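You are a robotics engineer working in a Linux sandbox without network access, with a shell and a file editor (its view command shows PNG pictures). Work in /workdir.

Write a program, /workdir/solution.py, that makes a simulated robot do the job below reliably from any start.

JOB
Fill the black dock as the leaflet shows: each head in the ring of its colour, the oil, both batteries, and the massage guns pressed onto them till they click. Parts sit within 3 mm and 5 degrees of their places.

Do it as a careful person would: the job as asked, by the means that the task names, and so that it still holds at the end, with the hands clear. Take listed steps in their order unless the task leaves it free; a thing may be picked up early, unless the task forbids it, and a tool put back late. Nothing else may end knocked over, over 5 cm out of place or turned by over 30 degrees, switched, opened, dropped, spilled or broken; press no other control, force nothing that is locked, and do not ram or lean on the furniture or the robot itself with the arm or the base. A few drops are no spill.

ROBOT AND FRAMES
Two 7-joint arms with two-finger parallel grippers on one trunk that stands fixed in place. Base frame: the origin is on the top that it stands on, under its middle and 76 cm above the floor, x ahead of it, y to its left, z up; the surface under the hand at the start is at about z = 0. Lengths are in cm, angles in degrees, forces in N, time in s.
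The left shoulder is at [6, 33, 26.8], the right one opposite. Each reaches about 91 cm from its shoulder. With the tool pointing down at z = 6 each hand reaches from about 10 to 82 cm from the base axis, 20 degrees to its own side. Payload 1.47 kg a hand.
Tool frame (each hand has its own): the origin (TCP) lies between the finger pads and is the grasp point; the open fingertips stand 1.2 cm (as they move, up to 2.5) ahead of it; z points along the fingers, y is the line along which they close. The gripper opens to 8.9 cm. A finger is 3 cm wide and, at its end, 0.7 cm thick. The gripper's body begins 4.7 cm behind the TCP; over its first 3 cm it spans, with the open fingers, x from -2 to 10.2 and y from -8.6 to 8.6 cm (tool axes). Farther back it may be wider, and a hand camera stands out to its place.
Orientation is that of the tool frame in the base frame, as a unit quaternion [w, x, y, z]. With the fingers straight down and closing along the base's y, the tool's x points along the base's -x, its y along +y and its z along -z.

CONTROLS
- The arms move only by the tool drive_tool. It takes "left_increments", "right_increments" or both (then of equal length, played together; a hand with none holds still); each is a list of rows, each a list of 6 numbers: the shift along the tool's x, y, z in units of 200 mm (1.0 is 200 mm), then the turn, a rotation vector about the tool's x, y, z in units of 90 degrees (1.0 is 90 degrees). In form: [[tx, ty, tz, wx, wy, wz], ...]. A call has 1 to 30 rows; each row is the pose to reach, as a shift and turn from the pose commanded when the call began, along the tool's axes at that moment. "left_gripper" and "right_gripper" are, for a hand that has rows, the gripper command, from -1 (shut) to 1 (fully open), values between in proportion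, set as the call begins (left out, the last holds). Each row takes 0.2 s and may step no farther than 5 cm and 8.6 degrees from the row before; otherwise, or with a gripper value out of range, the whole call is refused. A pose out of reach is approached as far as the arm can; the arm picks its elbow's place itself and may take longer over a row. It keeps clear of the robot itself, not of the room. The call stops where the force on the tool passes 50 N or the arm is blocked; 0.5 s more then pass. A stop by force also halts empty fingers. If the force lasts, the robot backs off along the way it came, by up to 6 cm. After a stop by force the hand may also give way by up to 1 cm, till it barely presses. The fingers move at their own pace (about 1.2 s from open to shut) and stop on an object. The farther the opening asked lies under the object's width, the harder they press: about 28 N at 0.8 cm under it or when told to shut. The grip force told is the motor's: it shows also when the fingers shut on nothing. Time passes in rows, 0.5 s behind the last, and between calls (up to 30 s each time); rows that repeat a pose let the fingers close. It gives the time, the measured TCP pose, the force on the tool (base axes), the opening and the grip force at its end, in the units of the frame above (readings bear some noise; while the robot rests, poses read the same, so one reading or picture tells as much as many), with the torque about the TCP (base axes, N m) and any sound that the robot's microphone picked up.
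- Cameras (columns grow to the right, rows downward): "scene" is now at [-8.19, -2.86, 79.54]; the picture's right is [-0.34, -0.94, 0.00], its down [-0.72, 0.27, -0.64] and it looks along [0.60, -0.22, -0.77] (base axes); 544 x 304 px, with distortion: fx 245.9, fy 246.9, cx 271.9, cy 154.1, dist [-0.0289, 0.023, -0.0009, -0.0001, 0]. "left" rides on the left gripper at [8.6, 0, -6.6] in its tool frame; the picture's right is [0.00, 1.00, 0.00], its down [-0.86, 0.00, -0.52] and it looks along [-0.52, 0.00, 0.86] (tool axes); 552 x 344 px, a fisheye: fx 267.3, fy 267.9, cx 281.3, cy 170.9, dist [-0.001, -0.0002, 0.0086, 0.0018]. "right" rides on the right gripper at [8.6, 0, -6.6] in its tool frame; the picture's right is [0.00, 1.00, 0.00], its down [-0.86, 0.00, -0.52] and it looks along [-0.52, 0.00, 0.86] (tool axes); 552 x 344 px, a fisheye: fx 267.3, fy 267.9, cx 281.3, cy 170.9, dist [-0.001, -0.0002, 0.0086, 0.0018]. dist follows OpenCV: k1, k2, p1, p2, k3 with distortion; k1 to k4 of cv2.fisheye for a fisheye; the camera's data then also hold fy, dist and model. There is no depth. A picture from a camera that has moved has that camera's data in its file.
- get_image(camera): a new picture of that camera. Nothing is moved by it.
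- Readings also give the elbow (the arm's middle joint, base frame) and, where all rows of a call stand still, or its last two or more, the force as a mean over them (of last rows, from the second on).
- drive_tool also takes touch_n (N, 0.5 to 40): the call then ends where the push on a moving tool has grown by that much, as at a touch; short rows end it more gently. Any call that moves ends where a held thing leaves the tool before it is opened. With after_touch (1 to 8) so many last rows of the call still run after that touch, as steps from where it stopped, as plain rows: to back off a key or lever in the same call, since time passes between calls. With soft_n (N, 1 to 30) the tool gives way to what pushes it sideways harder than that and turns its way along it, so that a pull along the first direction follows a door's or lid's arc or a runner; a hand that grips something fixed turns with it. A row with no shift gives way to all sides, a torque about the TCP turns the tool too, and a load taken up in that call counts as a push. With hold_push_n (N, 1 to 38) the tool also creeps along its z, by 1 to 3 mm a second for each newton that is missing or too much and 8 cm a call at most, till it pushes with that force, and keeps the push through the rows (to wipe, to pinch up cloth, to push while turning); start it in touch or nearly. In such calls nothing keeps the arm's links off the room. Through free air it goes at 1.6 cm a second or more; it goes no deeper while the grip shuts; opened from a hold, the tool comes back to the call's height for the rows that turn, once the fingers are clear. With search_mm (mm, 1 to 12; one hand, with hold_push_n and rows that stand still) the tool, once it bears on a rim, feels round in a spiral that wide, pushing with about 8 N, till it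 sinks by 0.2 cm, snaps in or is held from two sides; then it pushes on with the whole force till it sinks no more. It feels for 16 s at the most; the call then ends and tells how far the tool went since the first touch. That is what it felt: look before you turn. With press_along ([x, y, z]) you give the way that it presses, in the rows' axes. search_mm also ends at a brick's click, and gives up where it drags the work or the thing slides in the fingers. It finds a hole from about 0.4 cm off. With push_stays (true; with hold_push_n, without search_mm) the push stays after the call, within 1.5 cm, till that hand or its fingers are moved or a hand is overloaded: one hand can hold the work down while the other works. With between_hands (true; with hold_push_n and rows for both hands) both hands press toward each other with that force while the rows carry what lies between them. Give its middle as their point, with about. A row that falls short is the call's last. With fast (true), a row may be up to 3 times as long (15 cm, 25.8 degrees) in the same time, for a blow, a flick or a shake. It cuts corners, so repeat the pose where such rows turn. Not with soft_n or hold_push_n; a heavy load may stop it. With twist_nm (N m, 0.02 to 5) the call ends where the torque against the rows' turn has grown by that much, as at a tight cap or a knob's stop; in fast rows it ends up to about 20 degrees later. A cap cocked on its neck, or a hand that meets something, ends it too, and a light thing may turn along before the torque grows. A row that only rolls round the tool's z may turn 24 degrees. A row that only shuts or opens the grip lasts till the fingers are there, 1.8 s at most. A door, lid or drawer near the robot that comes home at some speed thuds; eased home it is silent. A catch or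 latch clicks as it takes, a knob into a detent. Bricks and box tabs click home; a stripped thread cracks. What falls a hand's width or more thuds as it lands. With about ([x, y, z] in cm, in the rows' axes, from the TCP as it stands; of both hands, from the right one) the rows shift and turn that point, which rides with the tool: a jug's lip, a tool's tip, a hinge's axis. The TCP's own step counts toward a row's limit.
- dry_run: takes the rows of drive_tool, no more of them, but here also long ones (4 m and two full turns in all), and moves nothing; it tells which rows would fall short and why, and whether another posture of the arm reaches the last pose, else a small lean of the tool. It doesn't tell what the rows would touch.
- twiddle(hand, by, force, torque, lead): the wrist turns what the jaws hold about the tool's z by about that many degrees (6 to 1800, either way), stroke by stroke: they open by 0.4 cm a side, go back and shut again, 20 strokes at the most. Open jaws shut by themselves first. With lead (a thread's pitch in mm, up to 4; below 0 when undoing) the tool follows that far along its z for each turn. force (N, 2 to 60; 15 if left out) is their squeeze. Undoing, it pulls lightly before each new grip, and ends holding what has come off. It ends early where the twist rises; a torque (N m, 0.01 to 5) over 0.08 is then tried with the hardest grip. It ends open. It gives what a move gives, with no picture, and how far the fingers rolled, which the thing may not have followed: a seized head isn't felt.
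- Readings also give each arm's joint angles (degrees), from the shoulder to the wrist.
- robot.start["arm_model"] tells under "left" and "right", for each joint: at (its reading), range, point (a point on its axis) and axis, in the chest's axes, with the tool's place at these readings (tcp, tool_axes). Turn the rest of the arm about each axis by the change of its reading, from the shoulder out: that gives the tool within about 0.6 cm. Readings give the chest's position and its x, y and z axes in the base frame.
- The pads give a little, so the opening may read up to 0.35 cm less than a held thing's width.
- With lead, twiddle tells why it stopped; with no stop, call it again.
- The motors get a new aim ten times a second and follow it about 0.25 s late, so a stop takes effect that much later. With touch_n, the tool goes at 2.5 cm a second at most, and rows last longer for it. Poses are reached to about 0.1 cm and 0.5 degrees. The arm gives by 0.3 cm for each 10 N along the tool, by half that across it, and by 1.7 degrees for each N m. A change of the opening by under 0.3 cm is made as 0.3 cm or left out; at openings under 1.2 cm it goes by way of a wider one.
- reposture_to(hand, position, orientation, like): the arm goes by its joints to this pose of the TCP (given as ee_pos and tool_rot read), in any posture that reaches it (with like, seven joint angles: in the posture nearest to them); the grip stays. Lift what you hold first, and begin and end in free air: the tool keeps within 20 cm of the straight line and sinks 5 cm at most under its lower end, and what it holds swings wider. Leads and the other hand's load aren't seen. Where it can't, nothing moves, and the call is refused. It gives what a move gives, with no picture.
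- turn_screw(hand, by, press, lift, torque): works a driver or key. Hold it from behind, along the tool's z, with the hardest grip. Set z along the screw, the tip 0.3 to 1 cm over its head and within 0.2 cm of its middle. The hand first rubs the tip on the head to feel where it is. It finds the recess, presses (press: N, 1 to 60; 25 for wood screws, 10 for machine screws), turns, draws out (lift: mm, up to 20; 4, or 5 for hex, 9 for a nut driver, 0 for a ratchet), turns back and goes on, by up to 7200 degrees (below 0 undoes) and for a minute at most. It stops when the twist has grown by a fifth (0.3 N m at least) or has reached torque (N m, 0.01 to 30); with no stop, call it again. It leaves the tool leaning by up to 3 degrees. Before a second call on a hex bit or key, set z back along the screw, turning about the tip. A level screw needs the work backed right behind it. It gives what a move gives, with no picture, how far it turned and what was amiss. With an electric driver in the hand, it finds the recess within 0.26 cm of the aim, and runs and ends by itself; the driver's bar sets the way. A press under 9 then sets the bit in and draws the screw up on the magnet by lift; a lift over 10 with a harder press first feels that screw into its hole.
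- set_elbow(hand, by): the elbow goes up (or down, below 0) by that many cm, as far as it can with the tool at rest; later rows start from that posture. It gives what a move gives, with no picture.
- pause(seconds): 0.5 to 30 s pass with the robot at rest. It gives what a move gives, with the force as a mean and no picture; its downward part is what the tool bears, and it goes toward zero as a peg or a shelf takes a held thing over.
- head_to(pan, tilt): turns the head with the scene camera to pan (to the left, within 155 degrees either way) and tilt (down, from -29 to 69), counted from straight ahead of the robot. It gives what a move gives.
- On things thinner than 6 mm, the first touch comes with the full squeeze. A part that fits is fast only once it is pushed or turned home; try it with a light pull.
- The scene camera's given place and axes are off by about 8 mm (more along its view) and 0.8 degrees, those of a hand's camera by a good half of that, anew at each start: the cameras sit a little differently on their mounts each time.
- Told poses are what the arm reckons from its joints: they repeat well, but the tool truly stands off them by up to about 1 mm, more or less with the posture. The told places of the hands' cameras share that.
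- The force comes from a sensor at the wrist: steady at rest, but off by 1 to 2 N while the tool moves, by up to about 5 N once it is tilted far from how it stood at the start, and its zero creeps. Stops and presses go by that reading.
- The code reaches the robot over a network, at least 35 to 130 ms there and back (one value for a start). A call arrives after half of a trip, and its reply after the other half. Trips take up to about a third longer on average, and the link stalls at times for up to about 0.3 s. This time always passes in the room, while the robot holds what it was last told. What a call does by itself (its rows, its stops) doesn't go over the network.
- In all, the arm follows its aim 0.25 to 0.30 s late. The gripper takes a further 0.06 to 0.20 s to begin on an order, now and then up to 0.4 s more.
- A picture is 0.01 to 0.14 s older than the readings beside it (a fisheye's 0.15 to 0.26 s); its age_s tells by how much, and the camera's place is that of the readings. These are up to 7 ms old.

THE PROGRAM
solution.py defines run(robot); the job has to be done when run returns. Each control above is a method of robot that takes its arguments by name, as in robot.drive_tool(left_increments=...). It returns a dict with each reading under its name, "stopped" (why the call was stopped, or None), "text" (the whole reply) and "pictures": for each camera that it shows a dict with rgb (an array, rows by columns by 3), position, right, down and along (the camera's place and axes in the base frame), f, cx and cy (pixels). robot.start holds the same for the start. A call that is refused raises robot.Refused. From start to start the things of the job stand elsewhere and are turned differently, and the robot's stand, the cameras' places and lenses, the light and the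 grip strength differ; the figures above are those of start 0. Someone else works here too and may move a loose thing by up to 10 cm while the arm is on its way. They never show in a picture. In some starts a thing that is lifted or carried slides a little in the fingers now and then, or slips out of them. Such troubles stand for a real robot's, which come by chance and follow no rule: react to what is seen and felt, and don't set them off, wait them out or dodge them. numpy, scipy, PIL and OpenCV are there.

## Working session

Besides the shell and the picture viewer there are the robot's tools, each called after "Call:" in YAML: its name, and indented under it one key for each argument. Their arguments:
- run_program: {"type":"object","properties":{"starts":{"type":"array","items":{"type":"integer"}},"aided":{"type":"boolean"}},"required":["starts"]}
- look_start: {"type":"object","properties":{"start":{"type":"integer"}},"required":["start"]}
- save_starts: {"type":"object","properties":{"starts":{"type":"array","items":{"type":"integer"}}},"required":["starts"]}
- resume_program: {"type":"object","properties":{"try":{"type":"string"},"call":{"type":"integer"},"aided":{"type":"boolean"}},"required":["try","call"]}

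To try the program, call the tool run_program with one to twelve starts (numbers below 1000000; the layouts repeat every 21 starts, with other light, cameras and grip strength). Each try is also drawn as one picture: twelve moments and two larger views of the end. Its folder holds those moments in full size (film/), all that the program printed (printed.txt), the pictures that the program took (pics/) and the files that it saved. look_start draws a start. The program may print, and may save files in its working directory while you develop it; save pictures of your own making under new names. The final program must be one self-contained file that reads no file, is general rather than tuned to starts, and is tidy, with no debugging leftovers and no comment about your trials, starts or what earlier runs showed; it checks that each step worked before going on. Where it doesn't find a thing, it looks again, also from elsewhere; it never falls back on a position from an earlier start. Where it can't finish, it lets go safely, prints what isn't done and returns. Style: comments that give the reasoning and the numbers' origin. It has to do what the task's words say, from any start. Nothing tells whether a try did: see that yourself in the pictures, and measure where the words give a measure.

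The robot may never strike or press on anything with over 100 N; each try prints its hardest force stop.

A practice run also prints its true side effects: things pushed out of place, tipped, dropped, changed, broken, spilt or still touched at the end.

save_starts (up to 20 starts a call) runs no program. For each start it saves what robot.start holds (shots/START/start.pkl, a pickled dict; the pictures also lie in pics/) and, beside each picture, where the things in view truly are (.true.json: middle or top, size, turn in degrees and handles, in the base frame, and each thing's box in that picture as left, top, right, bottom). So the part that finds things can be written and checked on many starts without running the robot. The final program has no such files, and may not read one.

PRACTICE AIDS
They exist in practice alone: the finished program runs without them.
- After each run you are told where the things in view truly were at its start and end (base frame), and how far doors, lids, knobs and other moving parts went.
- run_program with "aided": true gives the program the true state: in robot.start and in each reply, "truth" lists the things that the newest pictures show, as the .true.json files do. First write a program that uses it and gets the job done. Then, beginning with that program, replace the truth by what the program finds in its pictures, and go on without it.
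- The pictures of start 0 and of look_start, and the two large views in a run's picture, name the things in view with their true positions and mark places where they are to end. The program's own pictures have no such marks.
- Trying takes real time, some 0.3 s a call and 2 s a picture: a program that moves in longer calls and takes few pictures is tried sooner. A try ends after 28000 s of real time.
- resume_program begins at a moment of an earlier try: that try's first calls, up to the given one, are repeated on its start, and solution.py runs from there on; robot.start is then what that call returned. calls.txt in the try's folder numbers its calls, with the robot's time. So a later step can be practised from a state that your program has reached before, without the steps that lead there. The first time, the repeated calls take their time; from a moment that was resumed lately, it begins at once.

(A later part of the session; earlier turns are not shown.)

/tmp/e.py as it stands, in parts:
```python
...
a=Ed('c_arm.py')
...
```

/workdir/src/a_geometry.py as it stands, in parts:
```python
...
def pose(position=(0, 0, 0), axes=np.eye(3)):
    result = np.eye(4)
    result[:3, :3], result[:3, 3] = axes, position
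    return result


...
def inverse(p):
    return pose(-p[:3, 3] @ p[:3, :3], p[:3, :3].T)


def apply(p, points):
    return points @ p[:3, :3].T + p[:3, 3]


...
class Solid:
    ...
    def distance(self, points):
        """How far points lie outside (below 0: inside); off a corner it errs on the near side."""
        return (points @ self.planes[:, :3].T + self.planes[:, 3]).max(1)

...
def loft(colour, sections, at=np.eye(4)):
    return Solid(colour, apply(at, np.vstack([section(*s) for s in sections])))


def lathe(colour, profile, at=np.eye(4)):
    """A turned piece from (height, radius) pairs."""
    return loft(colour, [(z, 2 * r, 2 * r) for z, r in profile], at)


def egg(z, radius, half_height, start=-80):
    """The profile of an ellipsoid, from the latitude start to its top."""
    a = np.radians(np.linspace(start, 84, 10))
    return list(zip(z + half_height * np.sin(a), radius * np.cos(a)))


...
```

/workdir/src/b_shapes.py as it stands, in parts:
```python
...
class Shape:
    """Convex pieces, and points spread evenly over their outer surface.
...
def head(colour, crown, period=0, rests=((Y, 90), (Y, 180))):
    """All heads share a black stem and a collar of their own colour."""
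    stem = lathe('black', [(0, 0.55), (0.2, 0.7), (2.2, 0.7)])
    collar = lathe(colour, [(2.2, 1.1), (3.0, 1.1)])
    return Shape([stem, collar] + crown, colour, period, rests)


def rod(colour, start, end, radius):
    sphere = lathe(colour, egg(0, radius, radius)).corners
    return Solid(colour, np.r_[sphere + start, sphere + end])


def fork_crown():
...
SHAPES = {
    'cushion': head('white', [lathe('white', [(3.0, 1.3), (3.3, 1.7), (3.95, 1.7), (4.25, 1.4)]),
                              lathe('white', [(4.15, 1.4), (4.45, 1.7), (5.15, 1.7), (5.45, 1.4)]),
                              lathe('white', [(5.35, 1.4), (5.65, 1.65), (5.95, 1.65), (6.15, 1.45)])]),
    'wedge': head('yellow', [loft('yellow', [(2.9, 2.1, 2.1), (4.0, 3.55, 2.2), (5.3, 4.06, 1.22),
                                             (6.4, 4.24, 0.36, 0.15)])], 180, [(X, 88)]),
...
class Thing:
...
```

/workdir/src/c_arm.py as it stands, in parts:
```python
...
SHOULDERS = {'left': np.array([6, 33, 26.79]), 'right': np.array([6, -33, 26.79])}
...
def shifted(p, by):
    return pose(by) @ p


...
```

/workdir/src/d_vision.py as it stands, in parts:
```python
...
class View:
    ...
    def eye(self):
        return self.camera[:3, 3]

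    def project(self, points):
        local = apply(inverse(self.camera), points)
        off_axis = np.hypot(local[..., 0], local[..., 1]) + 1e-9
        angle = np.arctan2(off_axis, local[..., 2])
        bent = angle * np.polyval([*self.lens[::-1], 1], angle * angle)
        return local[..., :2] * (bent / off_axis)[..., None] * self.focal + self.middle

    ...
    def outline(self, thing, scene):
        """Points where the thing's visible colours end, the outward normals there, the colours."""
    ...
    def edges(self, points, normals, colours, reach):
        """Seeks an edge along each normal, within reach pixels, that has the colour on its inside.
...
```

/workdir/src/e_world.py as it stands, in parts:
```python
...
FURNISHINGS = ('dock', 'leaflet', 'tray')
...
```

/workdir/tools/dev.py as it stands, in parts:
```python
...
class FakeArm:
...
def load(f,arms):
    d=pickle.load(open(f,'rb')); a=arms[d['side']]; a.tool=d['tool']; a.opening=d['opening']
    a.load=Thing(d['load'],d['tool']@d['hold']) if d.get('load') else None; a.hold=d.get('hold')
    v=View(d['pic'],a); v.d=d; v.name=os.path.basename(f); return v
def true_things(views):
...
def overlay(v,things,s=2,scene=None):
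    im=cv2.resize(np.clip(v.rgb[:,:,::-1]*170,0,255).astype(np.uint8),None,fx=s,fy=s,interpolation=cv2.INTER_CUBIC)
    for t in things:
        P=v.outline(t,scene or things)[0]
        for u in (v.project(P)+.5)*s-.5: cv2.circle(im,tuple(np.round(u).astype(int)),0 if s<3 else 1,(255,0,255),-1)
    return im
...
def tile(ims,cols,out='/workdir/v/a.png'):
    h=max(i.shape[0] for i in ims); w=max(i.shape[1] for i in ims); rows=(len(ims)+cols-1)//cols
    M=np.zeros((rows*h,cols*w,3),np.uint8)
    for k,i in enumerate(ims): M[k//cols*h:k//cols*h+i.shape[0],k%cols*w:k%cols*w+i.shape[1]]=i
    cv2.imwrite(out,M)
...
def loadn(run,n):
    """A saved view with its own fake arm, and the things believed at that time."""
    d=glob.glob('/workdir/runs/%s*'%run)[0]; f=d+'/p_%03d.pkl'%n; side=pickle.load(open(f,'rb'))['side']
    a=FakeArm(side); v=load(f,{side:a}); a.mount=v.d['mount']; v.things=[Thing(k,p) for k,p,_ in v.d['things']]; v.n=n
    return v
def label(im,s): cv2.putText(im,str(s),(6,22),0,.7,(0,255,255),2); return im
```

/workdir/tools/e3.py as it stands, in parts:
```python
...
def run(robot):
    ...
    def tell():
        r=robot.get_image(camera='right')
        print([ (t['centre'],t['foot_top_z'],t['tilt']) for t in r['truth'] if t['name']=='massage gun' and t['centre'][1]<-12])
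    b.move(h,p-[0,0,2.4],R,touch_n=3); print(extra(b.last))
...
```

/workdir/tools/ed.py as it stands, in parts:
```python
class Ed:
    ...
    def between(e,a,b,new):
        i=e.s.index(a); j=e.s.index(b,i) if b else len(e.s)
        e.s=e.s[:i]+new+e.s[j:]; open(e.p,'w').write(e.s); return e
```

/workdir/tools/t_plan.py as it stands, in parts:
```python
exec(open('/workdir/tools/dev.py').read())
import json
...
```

View /workdir/v/a.png

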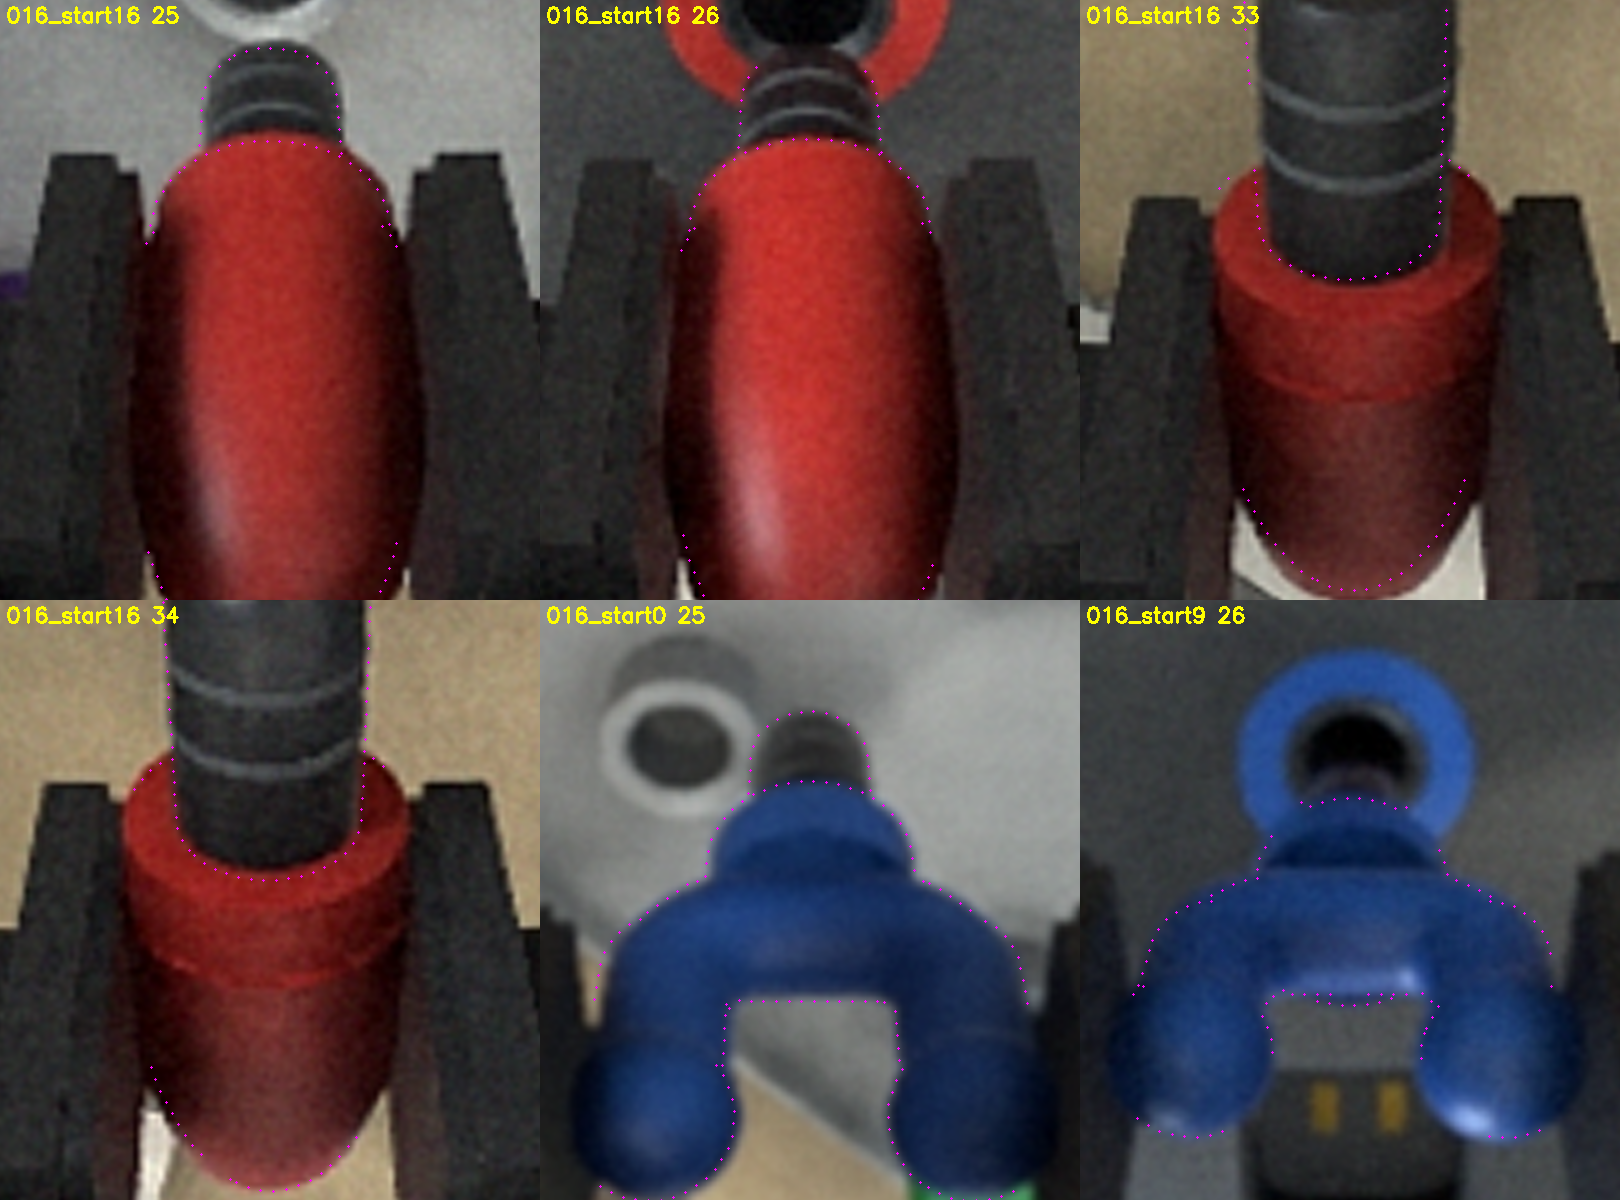

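```bash
cd /workdir; cat > tools/shapefit2.py <<'E'
exec(open('/workdir/tools/dev.py').read())
def hd(c,crown): return [lathe('black',[(0,.55),(.2,.7),(2.2,.7)]),lathe(c,[(2.2,1.1),(3.0,1.1)])]+crown
MODELS={
'bullet':(dict(r0=1.1,r1=1.18,r2=1.2,r3=1.12,r4=.92,r5=.68,r6=.4,top=6.8),lambda g:hd('red',[lathe('red',[(3,g['r0']),(3.6,g['r1']),(4.3,g['r2']),(5,g['r3']),(5.7,g['r4']),(6.2,g['r5']),(6.6,g['r6']),(g['top'],.1)])])),
'wedge':(dict(w1=3.55,d1=2.2,w2=4.06,d2=1.22,w3=4.24,d3=.36,top=6.4,z1=4.),lambda g:hd('yellow',[loft('yellow',[(2.9,2.1,2.1),(g['z1'],g['w1'],g['d1']),(5.3,g['w2'],g['d2']),(g['top'],g['w3'],g['d3'],.15)])])),
'cushion':(dict(r=1.7,r2=1.7,r3=1.65,top=6.15,z=3.3,rt=1.45),lambda g:hd('white',[lathe('white',[(3.0,1.3),(g['z'],g['r']),(3.95,g['r']),(4.25,1.4)]),lathe('white',[(4.15,1.4),(4.45,g['r2']),(5.15,g['r2']),(5.45,1.4)]),lathe('white',[(5.35,1.4),(5.65,g['r3']),(g['top']-.2,g['r3']),(g['top'],g['rt'])])])),
'ball':(dict(z=4.8,r=2.09),lambda g:hd('orange',[lathe('orange',egg(g['z'],g['r'],g['r'],-62)+egg(g['z'],g['r'],g['r'],-54))])),
'flat':(dict(z=3.6,r=1.89,top=5.15,rt=1.82,zt=.1),lambda g:hd('green',[lathe('green',[(3,1.1),(g['z'],g['r']),(g['top']-g['zt'],g['r']),(g['top'],g['rt'])])])),
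'fork':(dict(a=.95,z=3.4,r=.62,x=1.43,z2=4.,r2=.63,zb=5.75,rb=.76),lambda g:hd('blue',[rod('blue',(-g['a'],0,g['z']),(g['a'],0,g['z']),g['r'])]+[s for k in(-1,1) for s in (rod('blue',(k*g['a'],0,g['z']),(k*g['x'],0,g['z2']),g['r']),rod('blue',(k*g['x'],0,g['z2']),(k*g['x'],0,5.7),g['r2']),lathe('blue',egg(g['zb'],g['rb'],g['rb']),pose((k*g['x'],0,0))))])),
'oil':(dict(r=1.7,z1=2.55,z2=7.1,r3=1.66,r4=1.38,z5=8.4,rc=1.05,top=9.95),lambda g:[lathe('purple',[(0,g['r']-.1),(.1,g['r']),(g['z1'],g['r'])]),lathe('white',[(g['z1'],g['r']),(g['z2'],g['r'])]),lathe('purple',[(g['z2'],g['r']),(7.5,g['r3']),(8.2,g['r4']),(g['z5'],.8)]),lathe('white',[(g['z5'],g['rc']),(g['top'],g['rc'])])]),
}
V=[]
for f in sorted(glob.glob('/workdir/runs/016_*/p_*.pkl')):
    n=int(f[-7:-4]); run=f.split('/')[-2]
    if n<6 or n>(62 if run!='016_start14' else 50): continue
    d=pickle.load(open(f,'rb')); a=FakeArm(d['side']); v=load(f,{d['side']:a}); a.mount=d['mount']; v.things=[Thing(k,p) for k,p,_ in d['things']]; v.run=run; v.n=n; V.append(v)
print(len(V))
for kind in sys.argv[1:] or MODELS:
    g,build=MODELS[kind]; items=[]
    for v in V:
        for t in true_things([v]):
            if t.kind==kind and t.t['tilt']==0 and np.linalg.norm(t.centre-v.eye)<32:
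                t.pose[2,3]=(t.t['foot_top_z'][0]+t.pose[2,3])/2
                if v.arm.load and v.arm.load.kind==kind: v.arm.load=t
                items.append((v,t,t.pose.copy(),[o for o in v.things if o.kind!=kind]))
    g0=np.array(list(g.values()))
    for rounds in range(5):
        shape=Shape(build(g),SHAPES[kind].key); x=np.array(list(g.values())); blocks=[]
        S=[build(dict(zip(g,x+.01*e))) for e in np.eye(len(x))]
        for v,t,p0,scene in items:
            t.shape=shape; P,n,c=v.outline(t,scene)
            if len(P)<15: continue
            off,st,sc=v.edges(P,n,c,(6,4,3,3,3)[rounds]*(1 if v.arm.load is t else .6)); inv=inverse(t.pose); Pl=apply(inv,P); nl=n@inv[:3,:3].T
            sup=np.array([(nl@s.corners.T).max(1) for s in shape.solids]); own=np.argmin(abs(sup-np.sum(nl*Pl,1))+np.array([abs(s.distance(Pl))+(c!=s.colour) for s in shape.solids]),0)
            r=np.arange(len(P)); J=np.array([(np.array([(nl@s.corners.T).max(1) for s in Sk])[own,r]-sup[own,r])/.01 for Sk in S]).T
            blocks.append((t,p0,J*sc[:,None],n*sc[:,None],off,np.clip(st/.2,0,1)**2))
        dx=np.zeros(len(x)); ds=[np.zeros(3) for _ in blocks]
        for width in (3,2,1,.6,.6):
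            H=np.eye(len(x))*25; b=-25*(x-g0); keep=[]
            for (t,p0,J,N,off,w),d in zip(blocks,ds):
                w=w/(1+((off-J@dx-N@d)/width)**2)*.1; A=np.linalg.inv(N.T*w@N+np.eye(3)/.07**2); bn=N.T*w@off-(t.pose-p0)[:3,3]/.07**2; C=J.T*w@N
                H+=J.T*w@J-C@A@C.T; b+=J.T*w@off-C@A@bn; keep.append((A,bn,C))
            dx=np.linalg.solve(H,b); ds=[A@(bn-C.T@dx) for A,bn,C in keep]
        for (t,*_),d in zip(blocks,ds): t.pose=shifted(t.pose,d)
        g.update(zip(g,x+dx))
    print(kind,len(blocks),np.median(np.hstack([abs(b[4]) for b in blocks])).round(2),{k:round(float(v),2) for k,v in g.items()},np.mean([(b[0].pose-b[1])[:3,3] for b in blocks],0),flush=True)
    ims=[]
    for v,t,p0,scene in [i for i in items if i[0].arm.load is i[1]][:3]:
        im=overlay(v,[t],3,scene); c=((v.project(t.centre)+.5)*3).astype(int); ims.append(im[max(c[1]-200,0):c[1]+220,c[0]-180:c[0]+180])
    if ims: tile(ims,3,'/workdir/v/s_%s.png'%kind)
E
OMP_NUM_THREADS=1 python tools/shapefit2.py; python - <<'E'
import cv2,numpy as np
ims=[cv2.imread('/workdir/v/s_%s.png'%k)[:,:720] for k in 'bullet wedge cushion flat fork oil'.split()]
M=np.zeros((3*420,1440,3),np.uint8)
for k,i in enumerate(ims): M[k//2*420:k//2*420+i.shape[0],k%2*720:k%2*720+i.shape[1]]=i
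cv2.imwrite('/workdir/v/a.png',M)
E
```

```text
330
bullet 117 0.37 {'r0': 1.19, 'r1': 1.06, 'r2': 1.19, 'r3': 1.13, 'r4': 0.97, 'r5': 0.79, 'r6': 0.49, 'top': 6.83} [-0.01 -0.   -0.  ]
wedge 122 0.48 {'w1': 3.76, 'd1': 2.37, 'w2': 4.07, 'd2': 1.22, 'w3': 4.25, 'd3': 0.53, 'top': 6.35, 'z1': 4.03} [-0.   -0.01 -0.  ]
cushion 124 0.39 {'r': 1.73, 'r2': 1.76, 'r3': 1.69, 'top': 6.06, 'z': 3.37, 'rt': 1.47} [ 0.   -0.01 -0.  ]
ball 106 0.29 {'z': 4.81, 'r': 2.08} [-0.01 -0.01 -0.  ]
flat 89 0.31 {'z': 3.55, 'r': 1.88, 'top': 5.16, 'rt': 1.73, 'zt': 0.31} [-0.   -0.01 -0.  ]
fork 142 0.38 {'a': 1.05, 'z': 3.43, 'r': 0.61, 'x': 1.4, 'z2': 4.02, 'r2': 0.62, 'zb': 5.74, 'rb': 0.77} [-0.   -0.02  0.  ]
oil 148 0.34 {'r': 1.71, 'z1': 2.55, 'z2': 7.11, 'r3': 1.68, 'r4': 1.38, 'z5': 8.4, 'rc': 1.04, 'top': 9.96} [-0.01 -0.02  0.  ]
```

View /workdir/v/a.png

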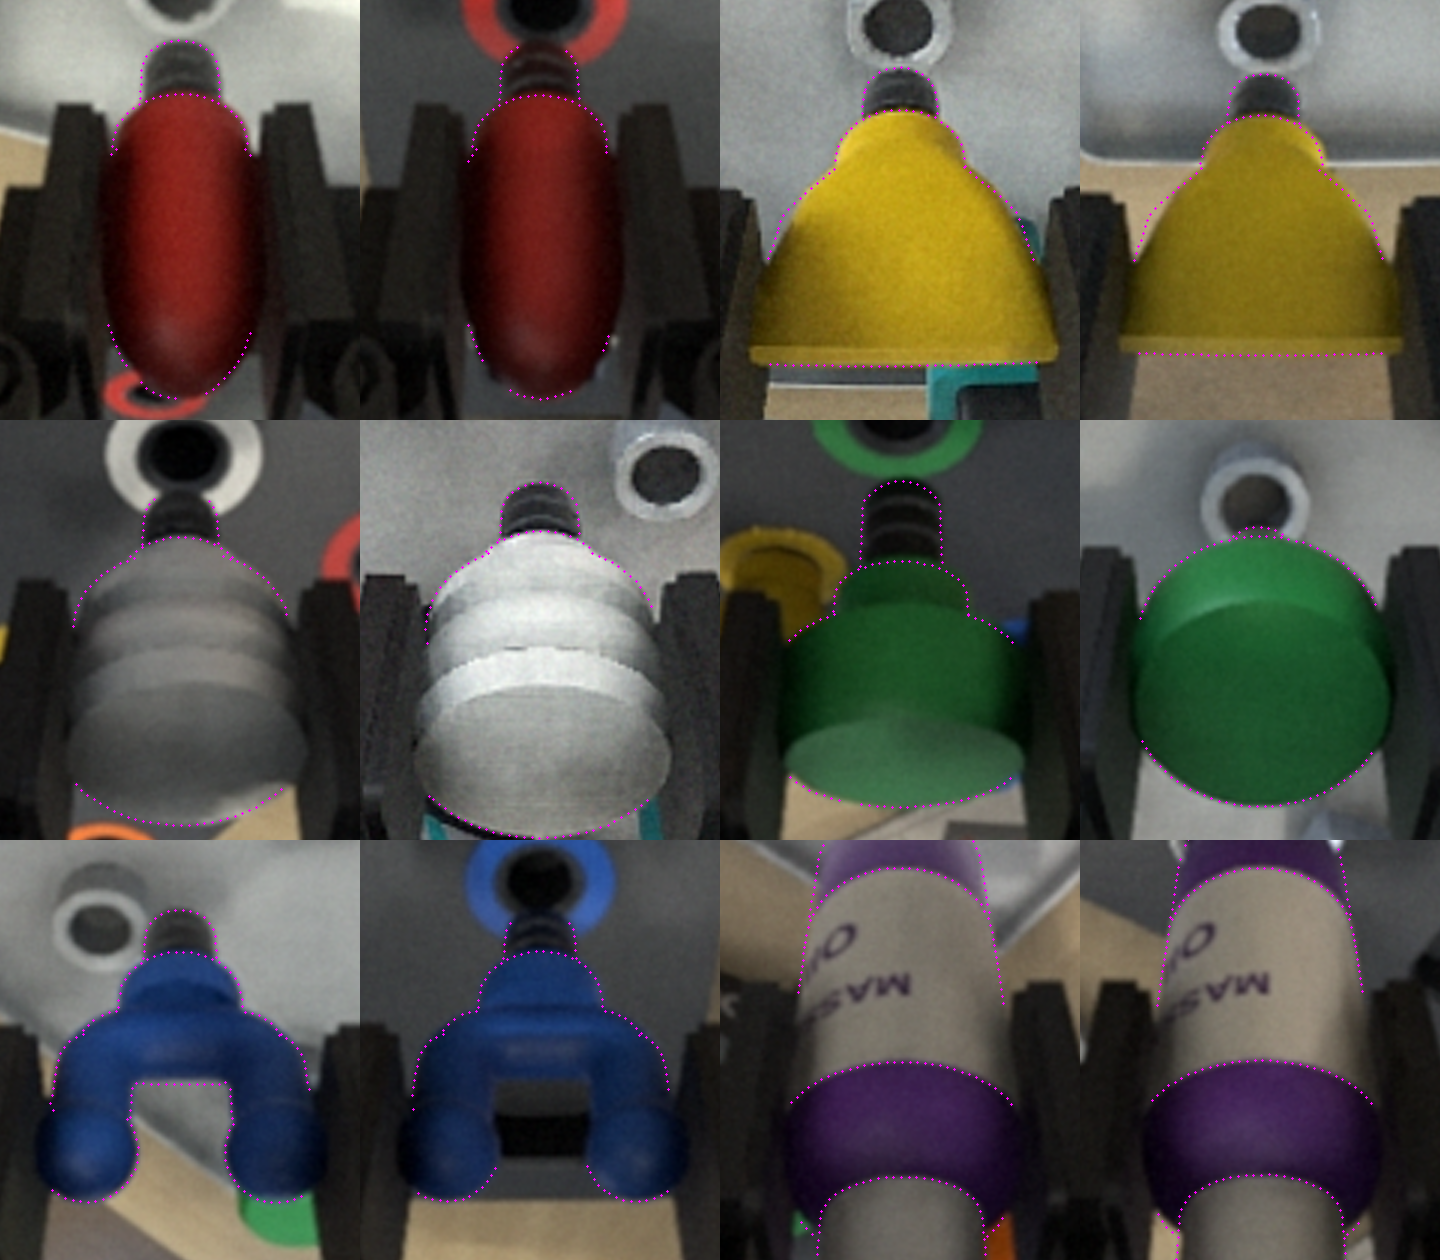

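```bash
cd /workdir; python - <<'E'
exec(open('/workdir/tools/ed.py').read())
e=Ed('b_shapes.py')
e.between("def fork_crown():","BARREL_HEIGHT = 8.6",'''def fork_crown():
    crown = [rod('blue', (-1.05, 0, 3.43), (1.05, 0, 3.43), 0.61)]
    for side in (-1, 1):
        crown += [rod('blue', (side * 1.05, 0, 3.43), (side * 1.41, 0, 4.0), 0.61),
                  rod('blue', (side * 1.41, 0, 4.0), (side * 1.41, 0, 5.7), 0.62),
                  lathe('blue', egg(5.74, 0.77, 0.77), pose((side * 1.41, 0, 0)))]
    return crown


''')
e.between("    'cushion': head(","    'ball': head(",'''    'cushion': head('white', [
        lathe('white', [(3.0, 1.3), (3.35, 1.73), (3.95, 1.73), (4.25, 1.4)]),
        lathe('white', [(4.15, 1.4), (4.45, 1.75), (5.15, 1.75), (5.45, 1.4)]),
        lathe('white', [(5.35, 1.4), (5.65, 1.69), (5.88, 1.69), (6.1, 1.47)])]),
    'wedge': head('yellow', [loft('yellow', [(2.9, 2.1, 2.1), (4.0, 3.65, 2.27), (5.3, 4.07, 1.25),
                                             (6.37, 4.24, 0.5, 0.15)])], 180, [(X, 88)]),
    'fork': head('blue', fork_crown(), 180, [(X, 95)]),
    'bullet': head('red', [lathe('red', egg(4.1, 1.2, 2.74, -24))], rests=[(Y, 90)]),
    'flat': head('green', [lathe('green', [(3.0, 1.1), (3.55, 1.88), (4.86, 1.88), (5.17, 1.73)])]),
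''')
E
cat tools/ed.py; sed -n '/^def fork_crown/,/oil/p' src/b_shapes.py | tail -32
for s in 0 5 9 2; do echo == $s; grep -n "LOST\|Looking\|left the\|SPOT" runs/016_start$s/log.txt | cut -c1-260 | head -8; done; echo; grep -n "" runs/016_start5/log.txt | grep -B7 -A14 "left the tool" | cut -c1-240 | head -40
```

```text
class Ed:
    def __init__(e,p): e.p='/workdir/src/'+p; e.s=open(e.p).read()
    def rep(e,a,b):
        assert e.s.count(a)==1,(e.s.count(a),a)
        e.s=e.s.replace(a,b); open(e.p,'w').write(e.s); return e
    def between(e,a,b,new):
        i=e.s.index(a); j=e.s.index(b,i) if b else len(e.s)
        e.s=e.s[:i]+new+e.s[j:]; open(e.p,'w').write(e.s); return e
def fork_crown():
    crown = [rod('blue', (-1.05, 0, 3.43), (1.05, 0, 3.43), 0.61)]
    for side in (-1, 1):
        crown += [rod('blue', (side * 1.05, 0, 3.43), (side * 1.41, 0, 4.0), 0.61),
                  rod('blue', (side * 1.41, 0, 4.0), (side * 1.41, 0, 5.7), 0.62),
                  lathe('blue', egg(5.74, 0.77, 0.77), pose((side * 1.41, 0, 0)))]
    return crown


BARREL_HEIGHT = 8.6
BARREL = pose((0, 0, BARREL_HEIGHT)) @ turn(X, 90)      # its z runs toward the nose, the gun's -y
BATTERY_SHOULDER = 5.5

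SHAPES = {
    'cushion': head('white', [
        lathe('white', [(3.0, 1.3), (3.35, 1.73), (3.95, 1.73), (4.25, 1.4)]),
        lathe('white', [(4.15, 1.4), (4.45, 1.75), (5.15, 1.75), (5.45, 1.4)]),
        lathe('white', [(5.35, 1.4), (5.65, 1.69), (5.88, 1.69), (6.1, 1.47)])]),
    'wedge': head('yellow', [loft('yellow', [(2.9, 2.1, 2.1), (4.0, 3.65, 2.27), (5.3, 4.07, 1.25),
                                             (6.37, 4.24, 0.5, 0.15)])], 180, [(X, 88)]),
    'fork': head('blue', fork_crown(), 180, [(X, 95)]),
    'bullet': head('red', [lathe('red', egg(4.1, 1.2, 2.74, -24))], rests=[(Y, 90)]),
    'flat': head('green', [lathe('green', [(3.0, 1.1), (3.55, 1.88), (4.86, 1.88), (5.17, 1.73)])]),
    'ball': head('orange', [lathe('orange', egg(4.8, 2.09, 2.09, -62) + egg(4.8, 2.09, 2.09, -54))],
                 rests=[(Y, 72)]),
    'oil': Shape([lathe('purple', [(0, 1.6), (0.1, 1.7), (2.55, 1.7)]),
== 0
59:[c87 t220 r251] lower r gun [30.  24.3  9.7] y90 l0 c2.95 SPOT q[ 57.  35.  13.  84.  -9.  61. 162.]
== 5
145:[c225 t509 r507]    drive_tool STOP stopped in row 8 (right hand): the held thing left the tool; the commanded pose is now the measured one HEARD None F [-0.7 -0.1  2.3] w 0.0 [ 57.6  -56.69  13.95]
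146:Looking again: stopped in row 8 (right hand): the held thing left the tool; the commanded pose is now the measured one
== 9
64:[c95 t231 r252] lower r gun [29.9 24.4  9.7] y120 l0 c2.69 SPOT q[ 56.  36.  15.  84. -10.  62. 134.]
== 2
56:[c85 t220 r247]  check [20] gun 0.85/1 d0.27 a1.9  | ball 0.95/1 d0.12 a0.8  | flat 0.81/1 d0.05 a0.9  | fork 0.85/1 d0.07 a1.2 err[-0.09  0.04  0.05] y-0 t0/0 | LOST tray 0.38/1 d0.31 a0.3 err[-0.12  4.9  -0.05] y0 t0/0
88:[c147 t348 r371] lower r bullet [ 45.1 -39.8   4.3] y165 l11 c1.61 SPOT q[ 11.  -5. -21. 153.  -8.  20.  12.]
91:Looking again: the bullet did not go down
96:[c154 t362 r387] lower r bullet [ 45.2 -39.8   4.4] y165 l11 c1.71 SPOT q[ 11.  -4. -22. 153.  -7.  20.  11.]
99:Looking again: the bullet did not go down
104:[c161 t375 r400] lower r bullet [ 45.1 -39.7   4.4] y165 l11 c1.73 SPOT q[ 11.  -4. -21. 153.  -6.  20.  10.]
107:Looking again: the bullet did not go down
112:[c168 t388 r412] lower r bullet [ 45.2 -39.7   4.4] y165 l11 c1.74 SPOT q[ 11.  -4. -21. 153.  -7.  20.  11.]

138:[c214 t490 r492]    drive_tool STOP stopped in row 30 (right hand): the force on the tool changed by as much as was asked; the commanded pose now lies on the row's line, as far along as the tool got HEARD None F [-0.9 -0.1  0.3] w 4.0 [
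139:[c214 t490 r492]  feel left 0.34 F [-0.9 -0.1  0.3] off [ 0.05 -0.    0.34]
140:[c218 t494 r496]  check [47] wedge 0.81/1 d0.13 a0.6  | fork 1.00/1 d0.07 a0.1  | flat 0.95/1 d0.09 a0.0  | ball 1.00/1 d0.07 a0.3  | oil 0.94/1 d0.08 a0.6  | battery 0.92/1 d0.06 a0.5 err[ 0.1  -0.01 -0.08] y-1 t0/0
141:[c218 t494 r496] fetch r gun
142:[c218 t494 r497] take r gun [ 57.5 -56.8  10.1] y-83 l0 c3.00 q[ -15.    7.    6.  126.   19.   50. -106.]
143:[c221 t499 r500]  check [48] gun 0.80/1 d0.12 a0.0 err[ 0.09 -0.1  -0.05] y-1 t0/0 | tray 0.81/1 d0.04 a0.5 
144:[c223 t504 r503]  feel left 0.02 F [0.2 0.1 0. ] off [ 0.03 -0.05  0.02]
145:[c225 t509 r507]    drive_tool STOP stopped in row 8 (right hand): the held thing left the tool; the commanded pose is now the measured one HEARD None F [-0.7 -0.1  2.3] w 0.0 [ 57.6  -56.69  13.95]
146:Looking again: stopped in row 8 (right hand): the held thing left the tool; the commanded pose is now the measured one
147:[c225 t509 r507] recover r 
148:[c228 t514 r512] survey r 
149:[c233 t526 r521]    elbow [ -2.  23. -30.  94.   8.  65.  71.] [ -2.  23. -30.  94.   8.  65.  71.]
150:[c239 t540 r530]  check [49, 50, 51] tray 0.72/3 d0.20 a0.5 err[-0.17  0.07 -0.05] y-1 t0/0
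151:[c239 t540 r531]  search [49, 50, 51] [ 58. -56.   3.] not:  hunches []
152:      found gun 0.77 [ 57.39 -56.12   5.95] yaw -173 tilt 0 err[-0.01 -0.12 -0.05] y0 t0/0 
153:[c239 t540 r531] fetch r gun
154:[c239 t540 r531] take r gun [ 57.4 -56.6  10.1] y-83 l0 c3.00 q[-12.  20. -10.  94.   8.  64. -82.]
155:[c242 t546 r536]  check [52] tray 0.84/1 d0.19 a0.4  | gun 0.80/1 d0.09 a0.1 err[ 0.07 -0.11 -0.05] y0 t0/0
156:[c244 t551 r539]  feel left 0.02 F [-0.1  0.1 -0.3] off [-0.01 -0.04  0.02]
157:[c248 t557 r545]  hold 53 gun ['0.78', '0.77', '0.77'] d [ 0.03  0.07 -0.  ] rot [0. 0. 0.] w4.97 err[ 0.07 -0.06  0.06] y-0 t0/0
158:[c248 t557 r545] put r 
159:[c251 t564 r552]  hold 54 gun ['0.84', '0.85', '0.77'] d [-0.04  0.01  0.02] rot [-0. -0.  0.] w4.97 err[-0.06 -0.09  0.04] y-0 t0/0
160:[c251 t564 r552]  check [54] cushion 1.00/1 d0.17 a0.7  | wedge 0.55/1 d0.07 a1.4  | fork 0.89/1 d0.08 a0.3  | oil 0.68/1 d0.03 a0.4  | battery 0.79/1 d0.06 a0.2 
```

```bash
cd /workdir; sed -n '512,520p;536,547p' runs/016_start2/calls.txt | cut -c1-420; ls runs/016_start2/film | tr '\n' ' '; sed -n 52,66p runs/016_start2/log.txt | cut -c1-250; cat > /tmp/a.py <<'E'
exec(open('/workdir/tools/dev.py').read())
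ims=[]
for n in (104,109,110):
    try: v=loadn('016_start2',n)
    except Exception as e: print(n,e); continue
    g=[t for t in v.things if t.kind=='gun']+([v.arm.load] if v.arm.load else [])
    print(n,v.d['joints'],v.d['hold'],v.tool)
    ims.append(label(overlay(v,g,1),'%d c%d'%(n,v.d['calls'])))
for f in sorted(glob.glob('runs/016_start2/film/*'))[-4:]: ims.append(cv2.resize(cv2.imread(f),(552,344))); print(f)
tile(ims,3)
E
OMP_NUM_THREADS=1 python /tmp/a.py
```

```text
512 1079.8 s drive_tool
513 1082.6 s drive_tool
514 1083.7 s pause
515 1083.8 s get_image
516 1085.9 s set_elbow
517 1087.0 s drive_tool
518 1089.1 s pause
519 1090.5 s drive_tool
520 1092.8 s drive_tool
536 1138.3 s drive_tool
537 1141.1 s drive_tool
538 1142.2 s pause
539 1142.3 s get_image
540 1147.0 s drive_tool
541 1149.0 s pause
542 1151.4 s drive_tool
543 1153.7 s drive_tool
544 1154.5 s drive_tool
545 1156.6 s pause
546 1157.4 s drive_tool
547 1158.4 s drive_tool
00_0s.png 01_43s.png 02_110s.png 03_167s.png 04_237s.png 05_341s.png 06_474s.png 07_657s.png 08_904s.png 09_1062s.png 10_1248s.png 11_1413s.png [c78 t210 r238]  feel left 0.42 F [-0.4 -0.5  0.3] off [0.07 0.02 0.42]
[c82 t214 r242]  check [19] dock 0.83/1 d0.02 a0.0 err[0.03 0.04 0.02] y-0 t0/0 | cushion 0.88/1 d0.09 a0.7  | wedge 0.88/1 d0.09 a0.2 err[0.02 0.1  0.08] y0 t0/0
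[c82 t214 r242] fetch r fork
[c82 t214 r242] take r fork [64.2  8.2  7.2] y-177 l15 c1.52 q[  2.  22.  13. 102.  -6.  57.  22.]
[c85 t220 r247]  check [20] gun 0.85/1 d0.27 a1.9  | ball 0.95/1 d0.12 a0.8  | flat 0.81/1 d0.05 a0.9  | fork 0.85/1 d0.07 a1.2 err[-0.09  0.04  0.05] y-0 t0/0 | LOST tray 0.38/1 d0.31 a0.3 err[-0.12  4.9  -0.05] y0 t0/0
[c85 t220 r247] survey r 
[c94 t234 r258]  check [21, 22, 23] battery 0.72/3 d0.08 a0.5 err[-0.01  0.06 -0.09] y-0 t0/0 | gun 0.80/3 d0.11 a0.9 err[-0.05 -0.01 -0.18] y-49 t92/91 | ball 0.85/3 d0.06 a0.2 err[ 0.02 -0.01 -0.06] y0 t0/0 | flat 0.66/3 d0.01 a0.1 err[-0.02 -0.   
[c94 t234 r260]  search [21, 22, 23] [60. 13.  3.] not: tray 0.52 hunches []
[c95 t237 r262]    elbow [ 27.  35.  30.  78. -31.  56. -21.] [ 36.  33.  18.  79. -22.  53. -25.]
[c105 t262 r281]  check [24, 25, 26] oil 0.73/3 d0.04 a0.0 err[ 0.08  0.05 -0.03] y-0 t0/0 | battery 0.68/2 d0.04 a0.3 err[-0.01  0.03 -0.09] y-0 t0/0 | gun 0.78/3 d0.10 a0.3 err[ 0.01  0.02 -0.05] y-1 t0/0 | bullet 0.83/3 d0.06 a0.6 err[0.03 0.04 0.
[c105 t262 r282]  search [24, 25, 26] [ 60 -50   3] not: tray 0.22 hunches []
[c114 t280 r298]  check [27, 28, 29] battery 0.67/3 d0.04 a0.0 err[-0.01  0.1  -0.49] y-0 t0/0 | gun 0.80/3 d0.04 a1.8 err[-0.03  0.01 -0.15] y-31 t92/91 | ball 0.67/3 d0.01 a0.7 err[ 0.03 -0.03 -0.46] y-0 t0/0 | flat 0.78/3 d0.06 a0.0 err[ 0.02  0.0
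[c114 t280 r300]  search [27, 28, 29] [60  4  3] not:  hunches []
      found tray 0.84 [59.63  7.96  0.95] yaw 92 tilt 0 err[-0.17 -0.04 -0.05] y-0 t0/0 
[c114 t280 r300] fetch r fork
104 [ 20.2  38.1  42.3 117.3  28.4   0.3 -69.9] [[ 0.71 -0.   -0.71  1.6 ]
 [-0.   -1.    0.    0.  ]
 [-0.71  0.   -0.71  4.  ]
 [ 0.    0.    0.    1.  ]] [[-0.01  1.    0.01 37.45]
 [ 0.77 -0.    0.64 21.83]
 [ 0.64  0.01 -0.77  7.75]
 [ 0.    0.    0.    1.  ]]
109 [ 63.8  32.8  -3.9 105.6  33.3  21.8 126.7] [[-0.5   0.    0.87 -2.14]
 [ 0.    1.    0.    0.  ]
 [-0.87  0.   -0.5   3.3 ]
 [ 0.    0.    0.    1.  ]] [[-0.07 -1.    0.04 37.41]
 [-0.9   0.08  0.42 23.46]
 [-0.42 -0.01 -0.91  7.72]
 [ 0.    0.    0.    1.  ]]
110 [Errno 2] No such file or directory: '/workdir/runs/016_start2/p_110.pkl'
runs/016_start2/film/08_904s.png
runs/016_start2/film/09_1062s.png
runs/016_start2/film/10_1248s.png
runs/016_start2/film/11_1413s.png
```

View /workdir/v/a.png

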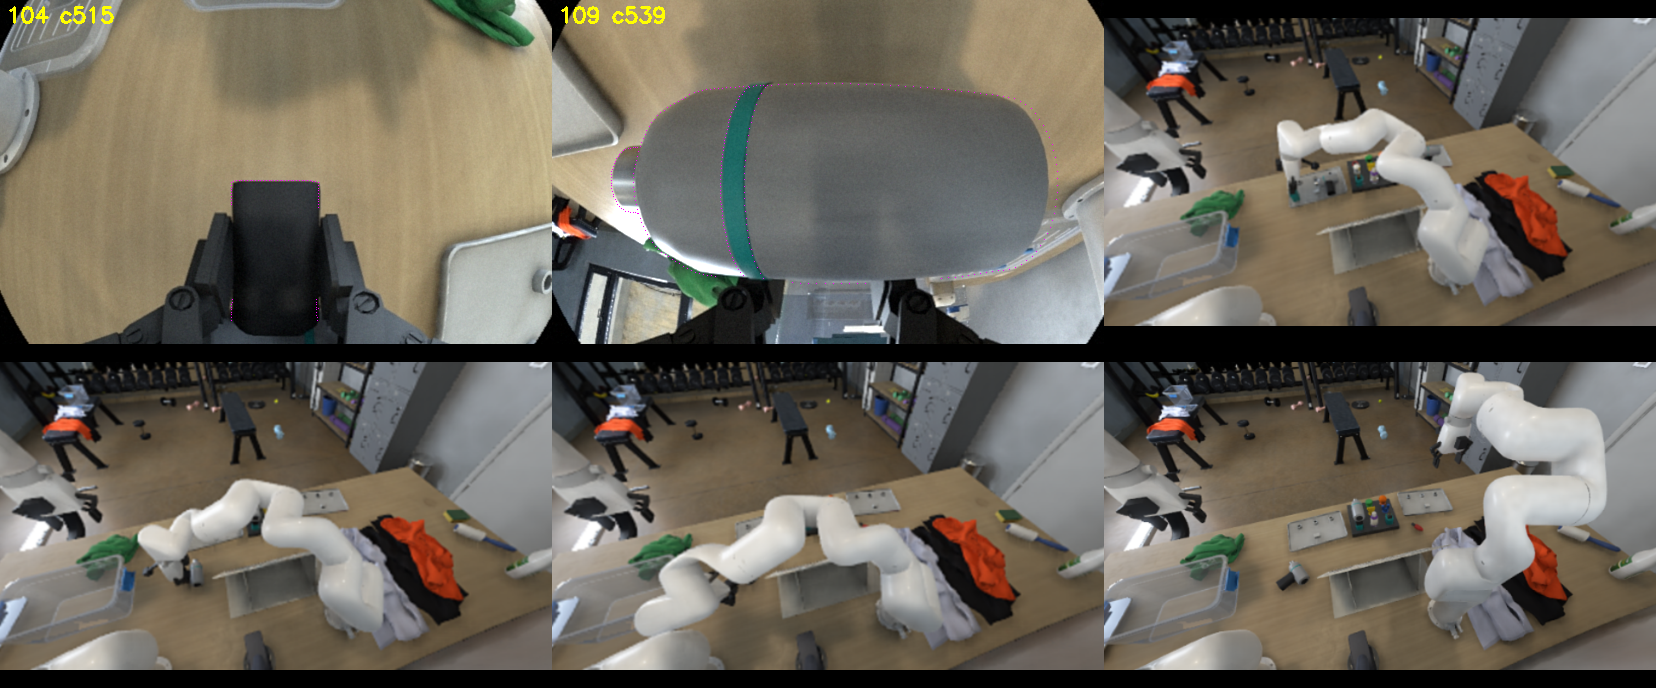

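```bash
cd /workdir; cat > /tmp/a.py <<'E'
exec(open('/workdir/tools/dev.py').read())
ims=[]
for s in (0,2,5,9,14,16):
    v=loadn('016_start%d'%s,16); im=np.full((400,830,3),255,np.uint8); P=lambda p:(int((62-p[1])*5),int((78-p[0])*5))
    for c in v.d['cluttered']: cv2.circle(im,P(c),4,(150,150,220),-1)
    for t in sorted(v.things,key=lambda t:t.kind not in FURNISHINGS):
        cv2.fillPoly(im,[cv2.convexHull(np.array([P(p) for p in apply(t.pose,t.shape.corners)]))],(200,200,200) if t.kind in FURNISHINGS else (0,120,0))
    for r in (40,50,60): cv2.circle(im,P(SHOULDERS['right']),r*5,(255,0,0),1); cv2.circle(im,P(SHOULDERS['left']),r*5,(0,160,255),1)
    ims.append(label(im,s))
tile(ims,2)
E
OMP_NUM_THREADS=1 python /tmp/a.py
```

```text
(no output)
```

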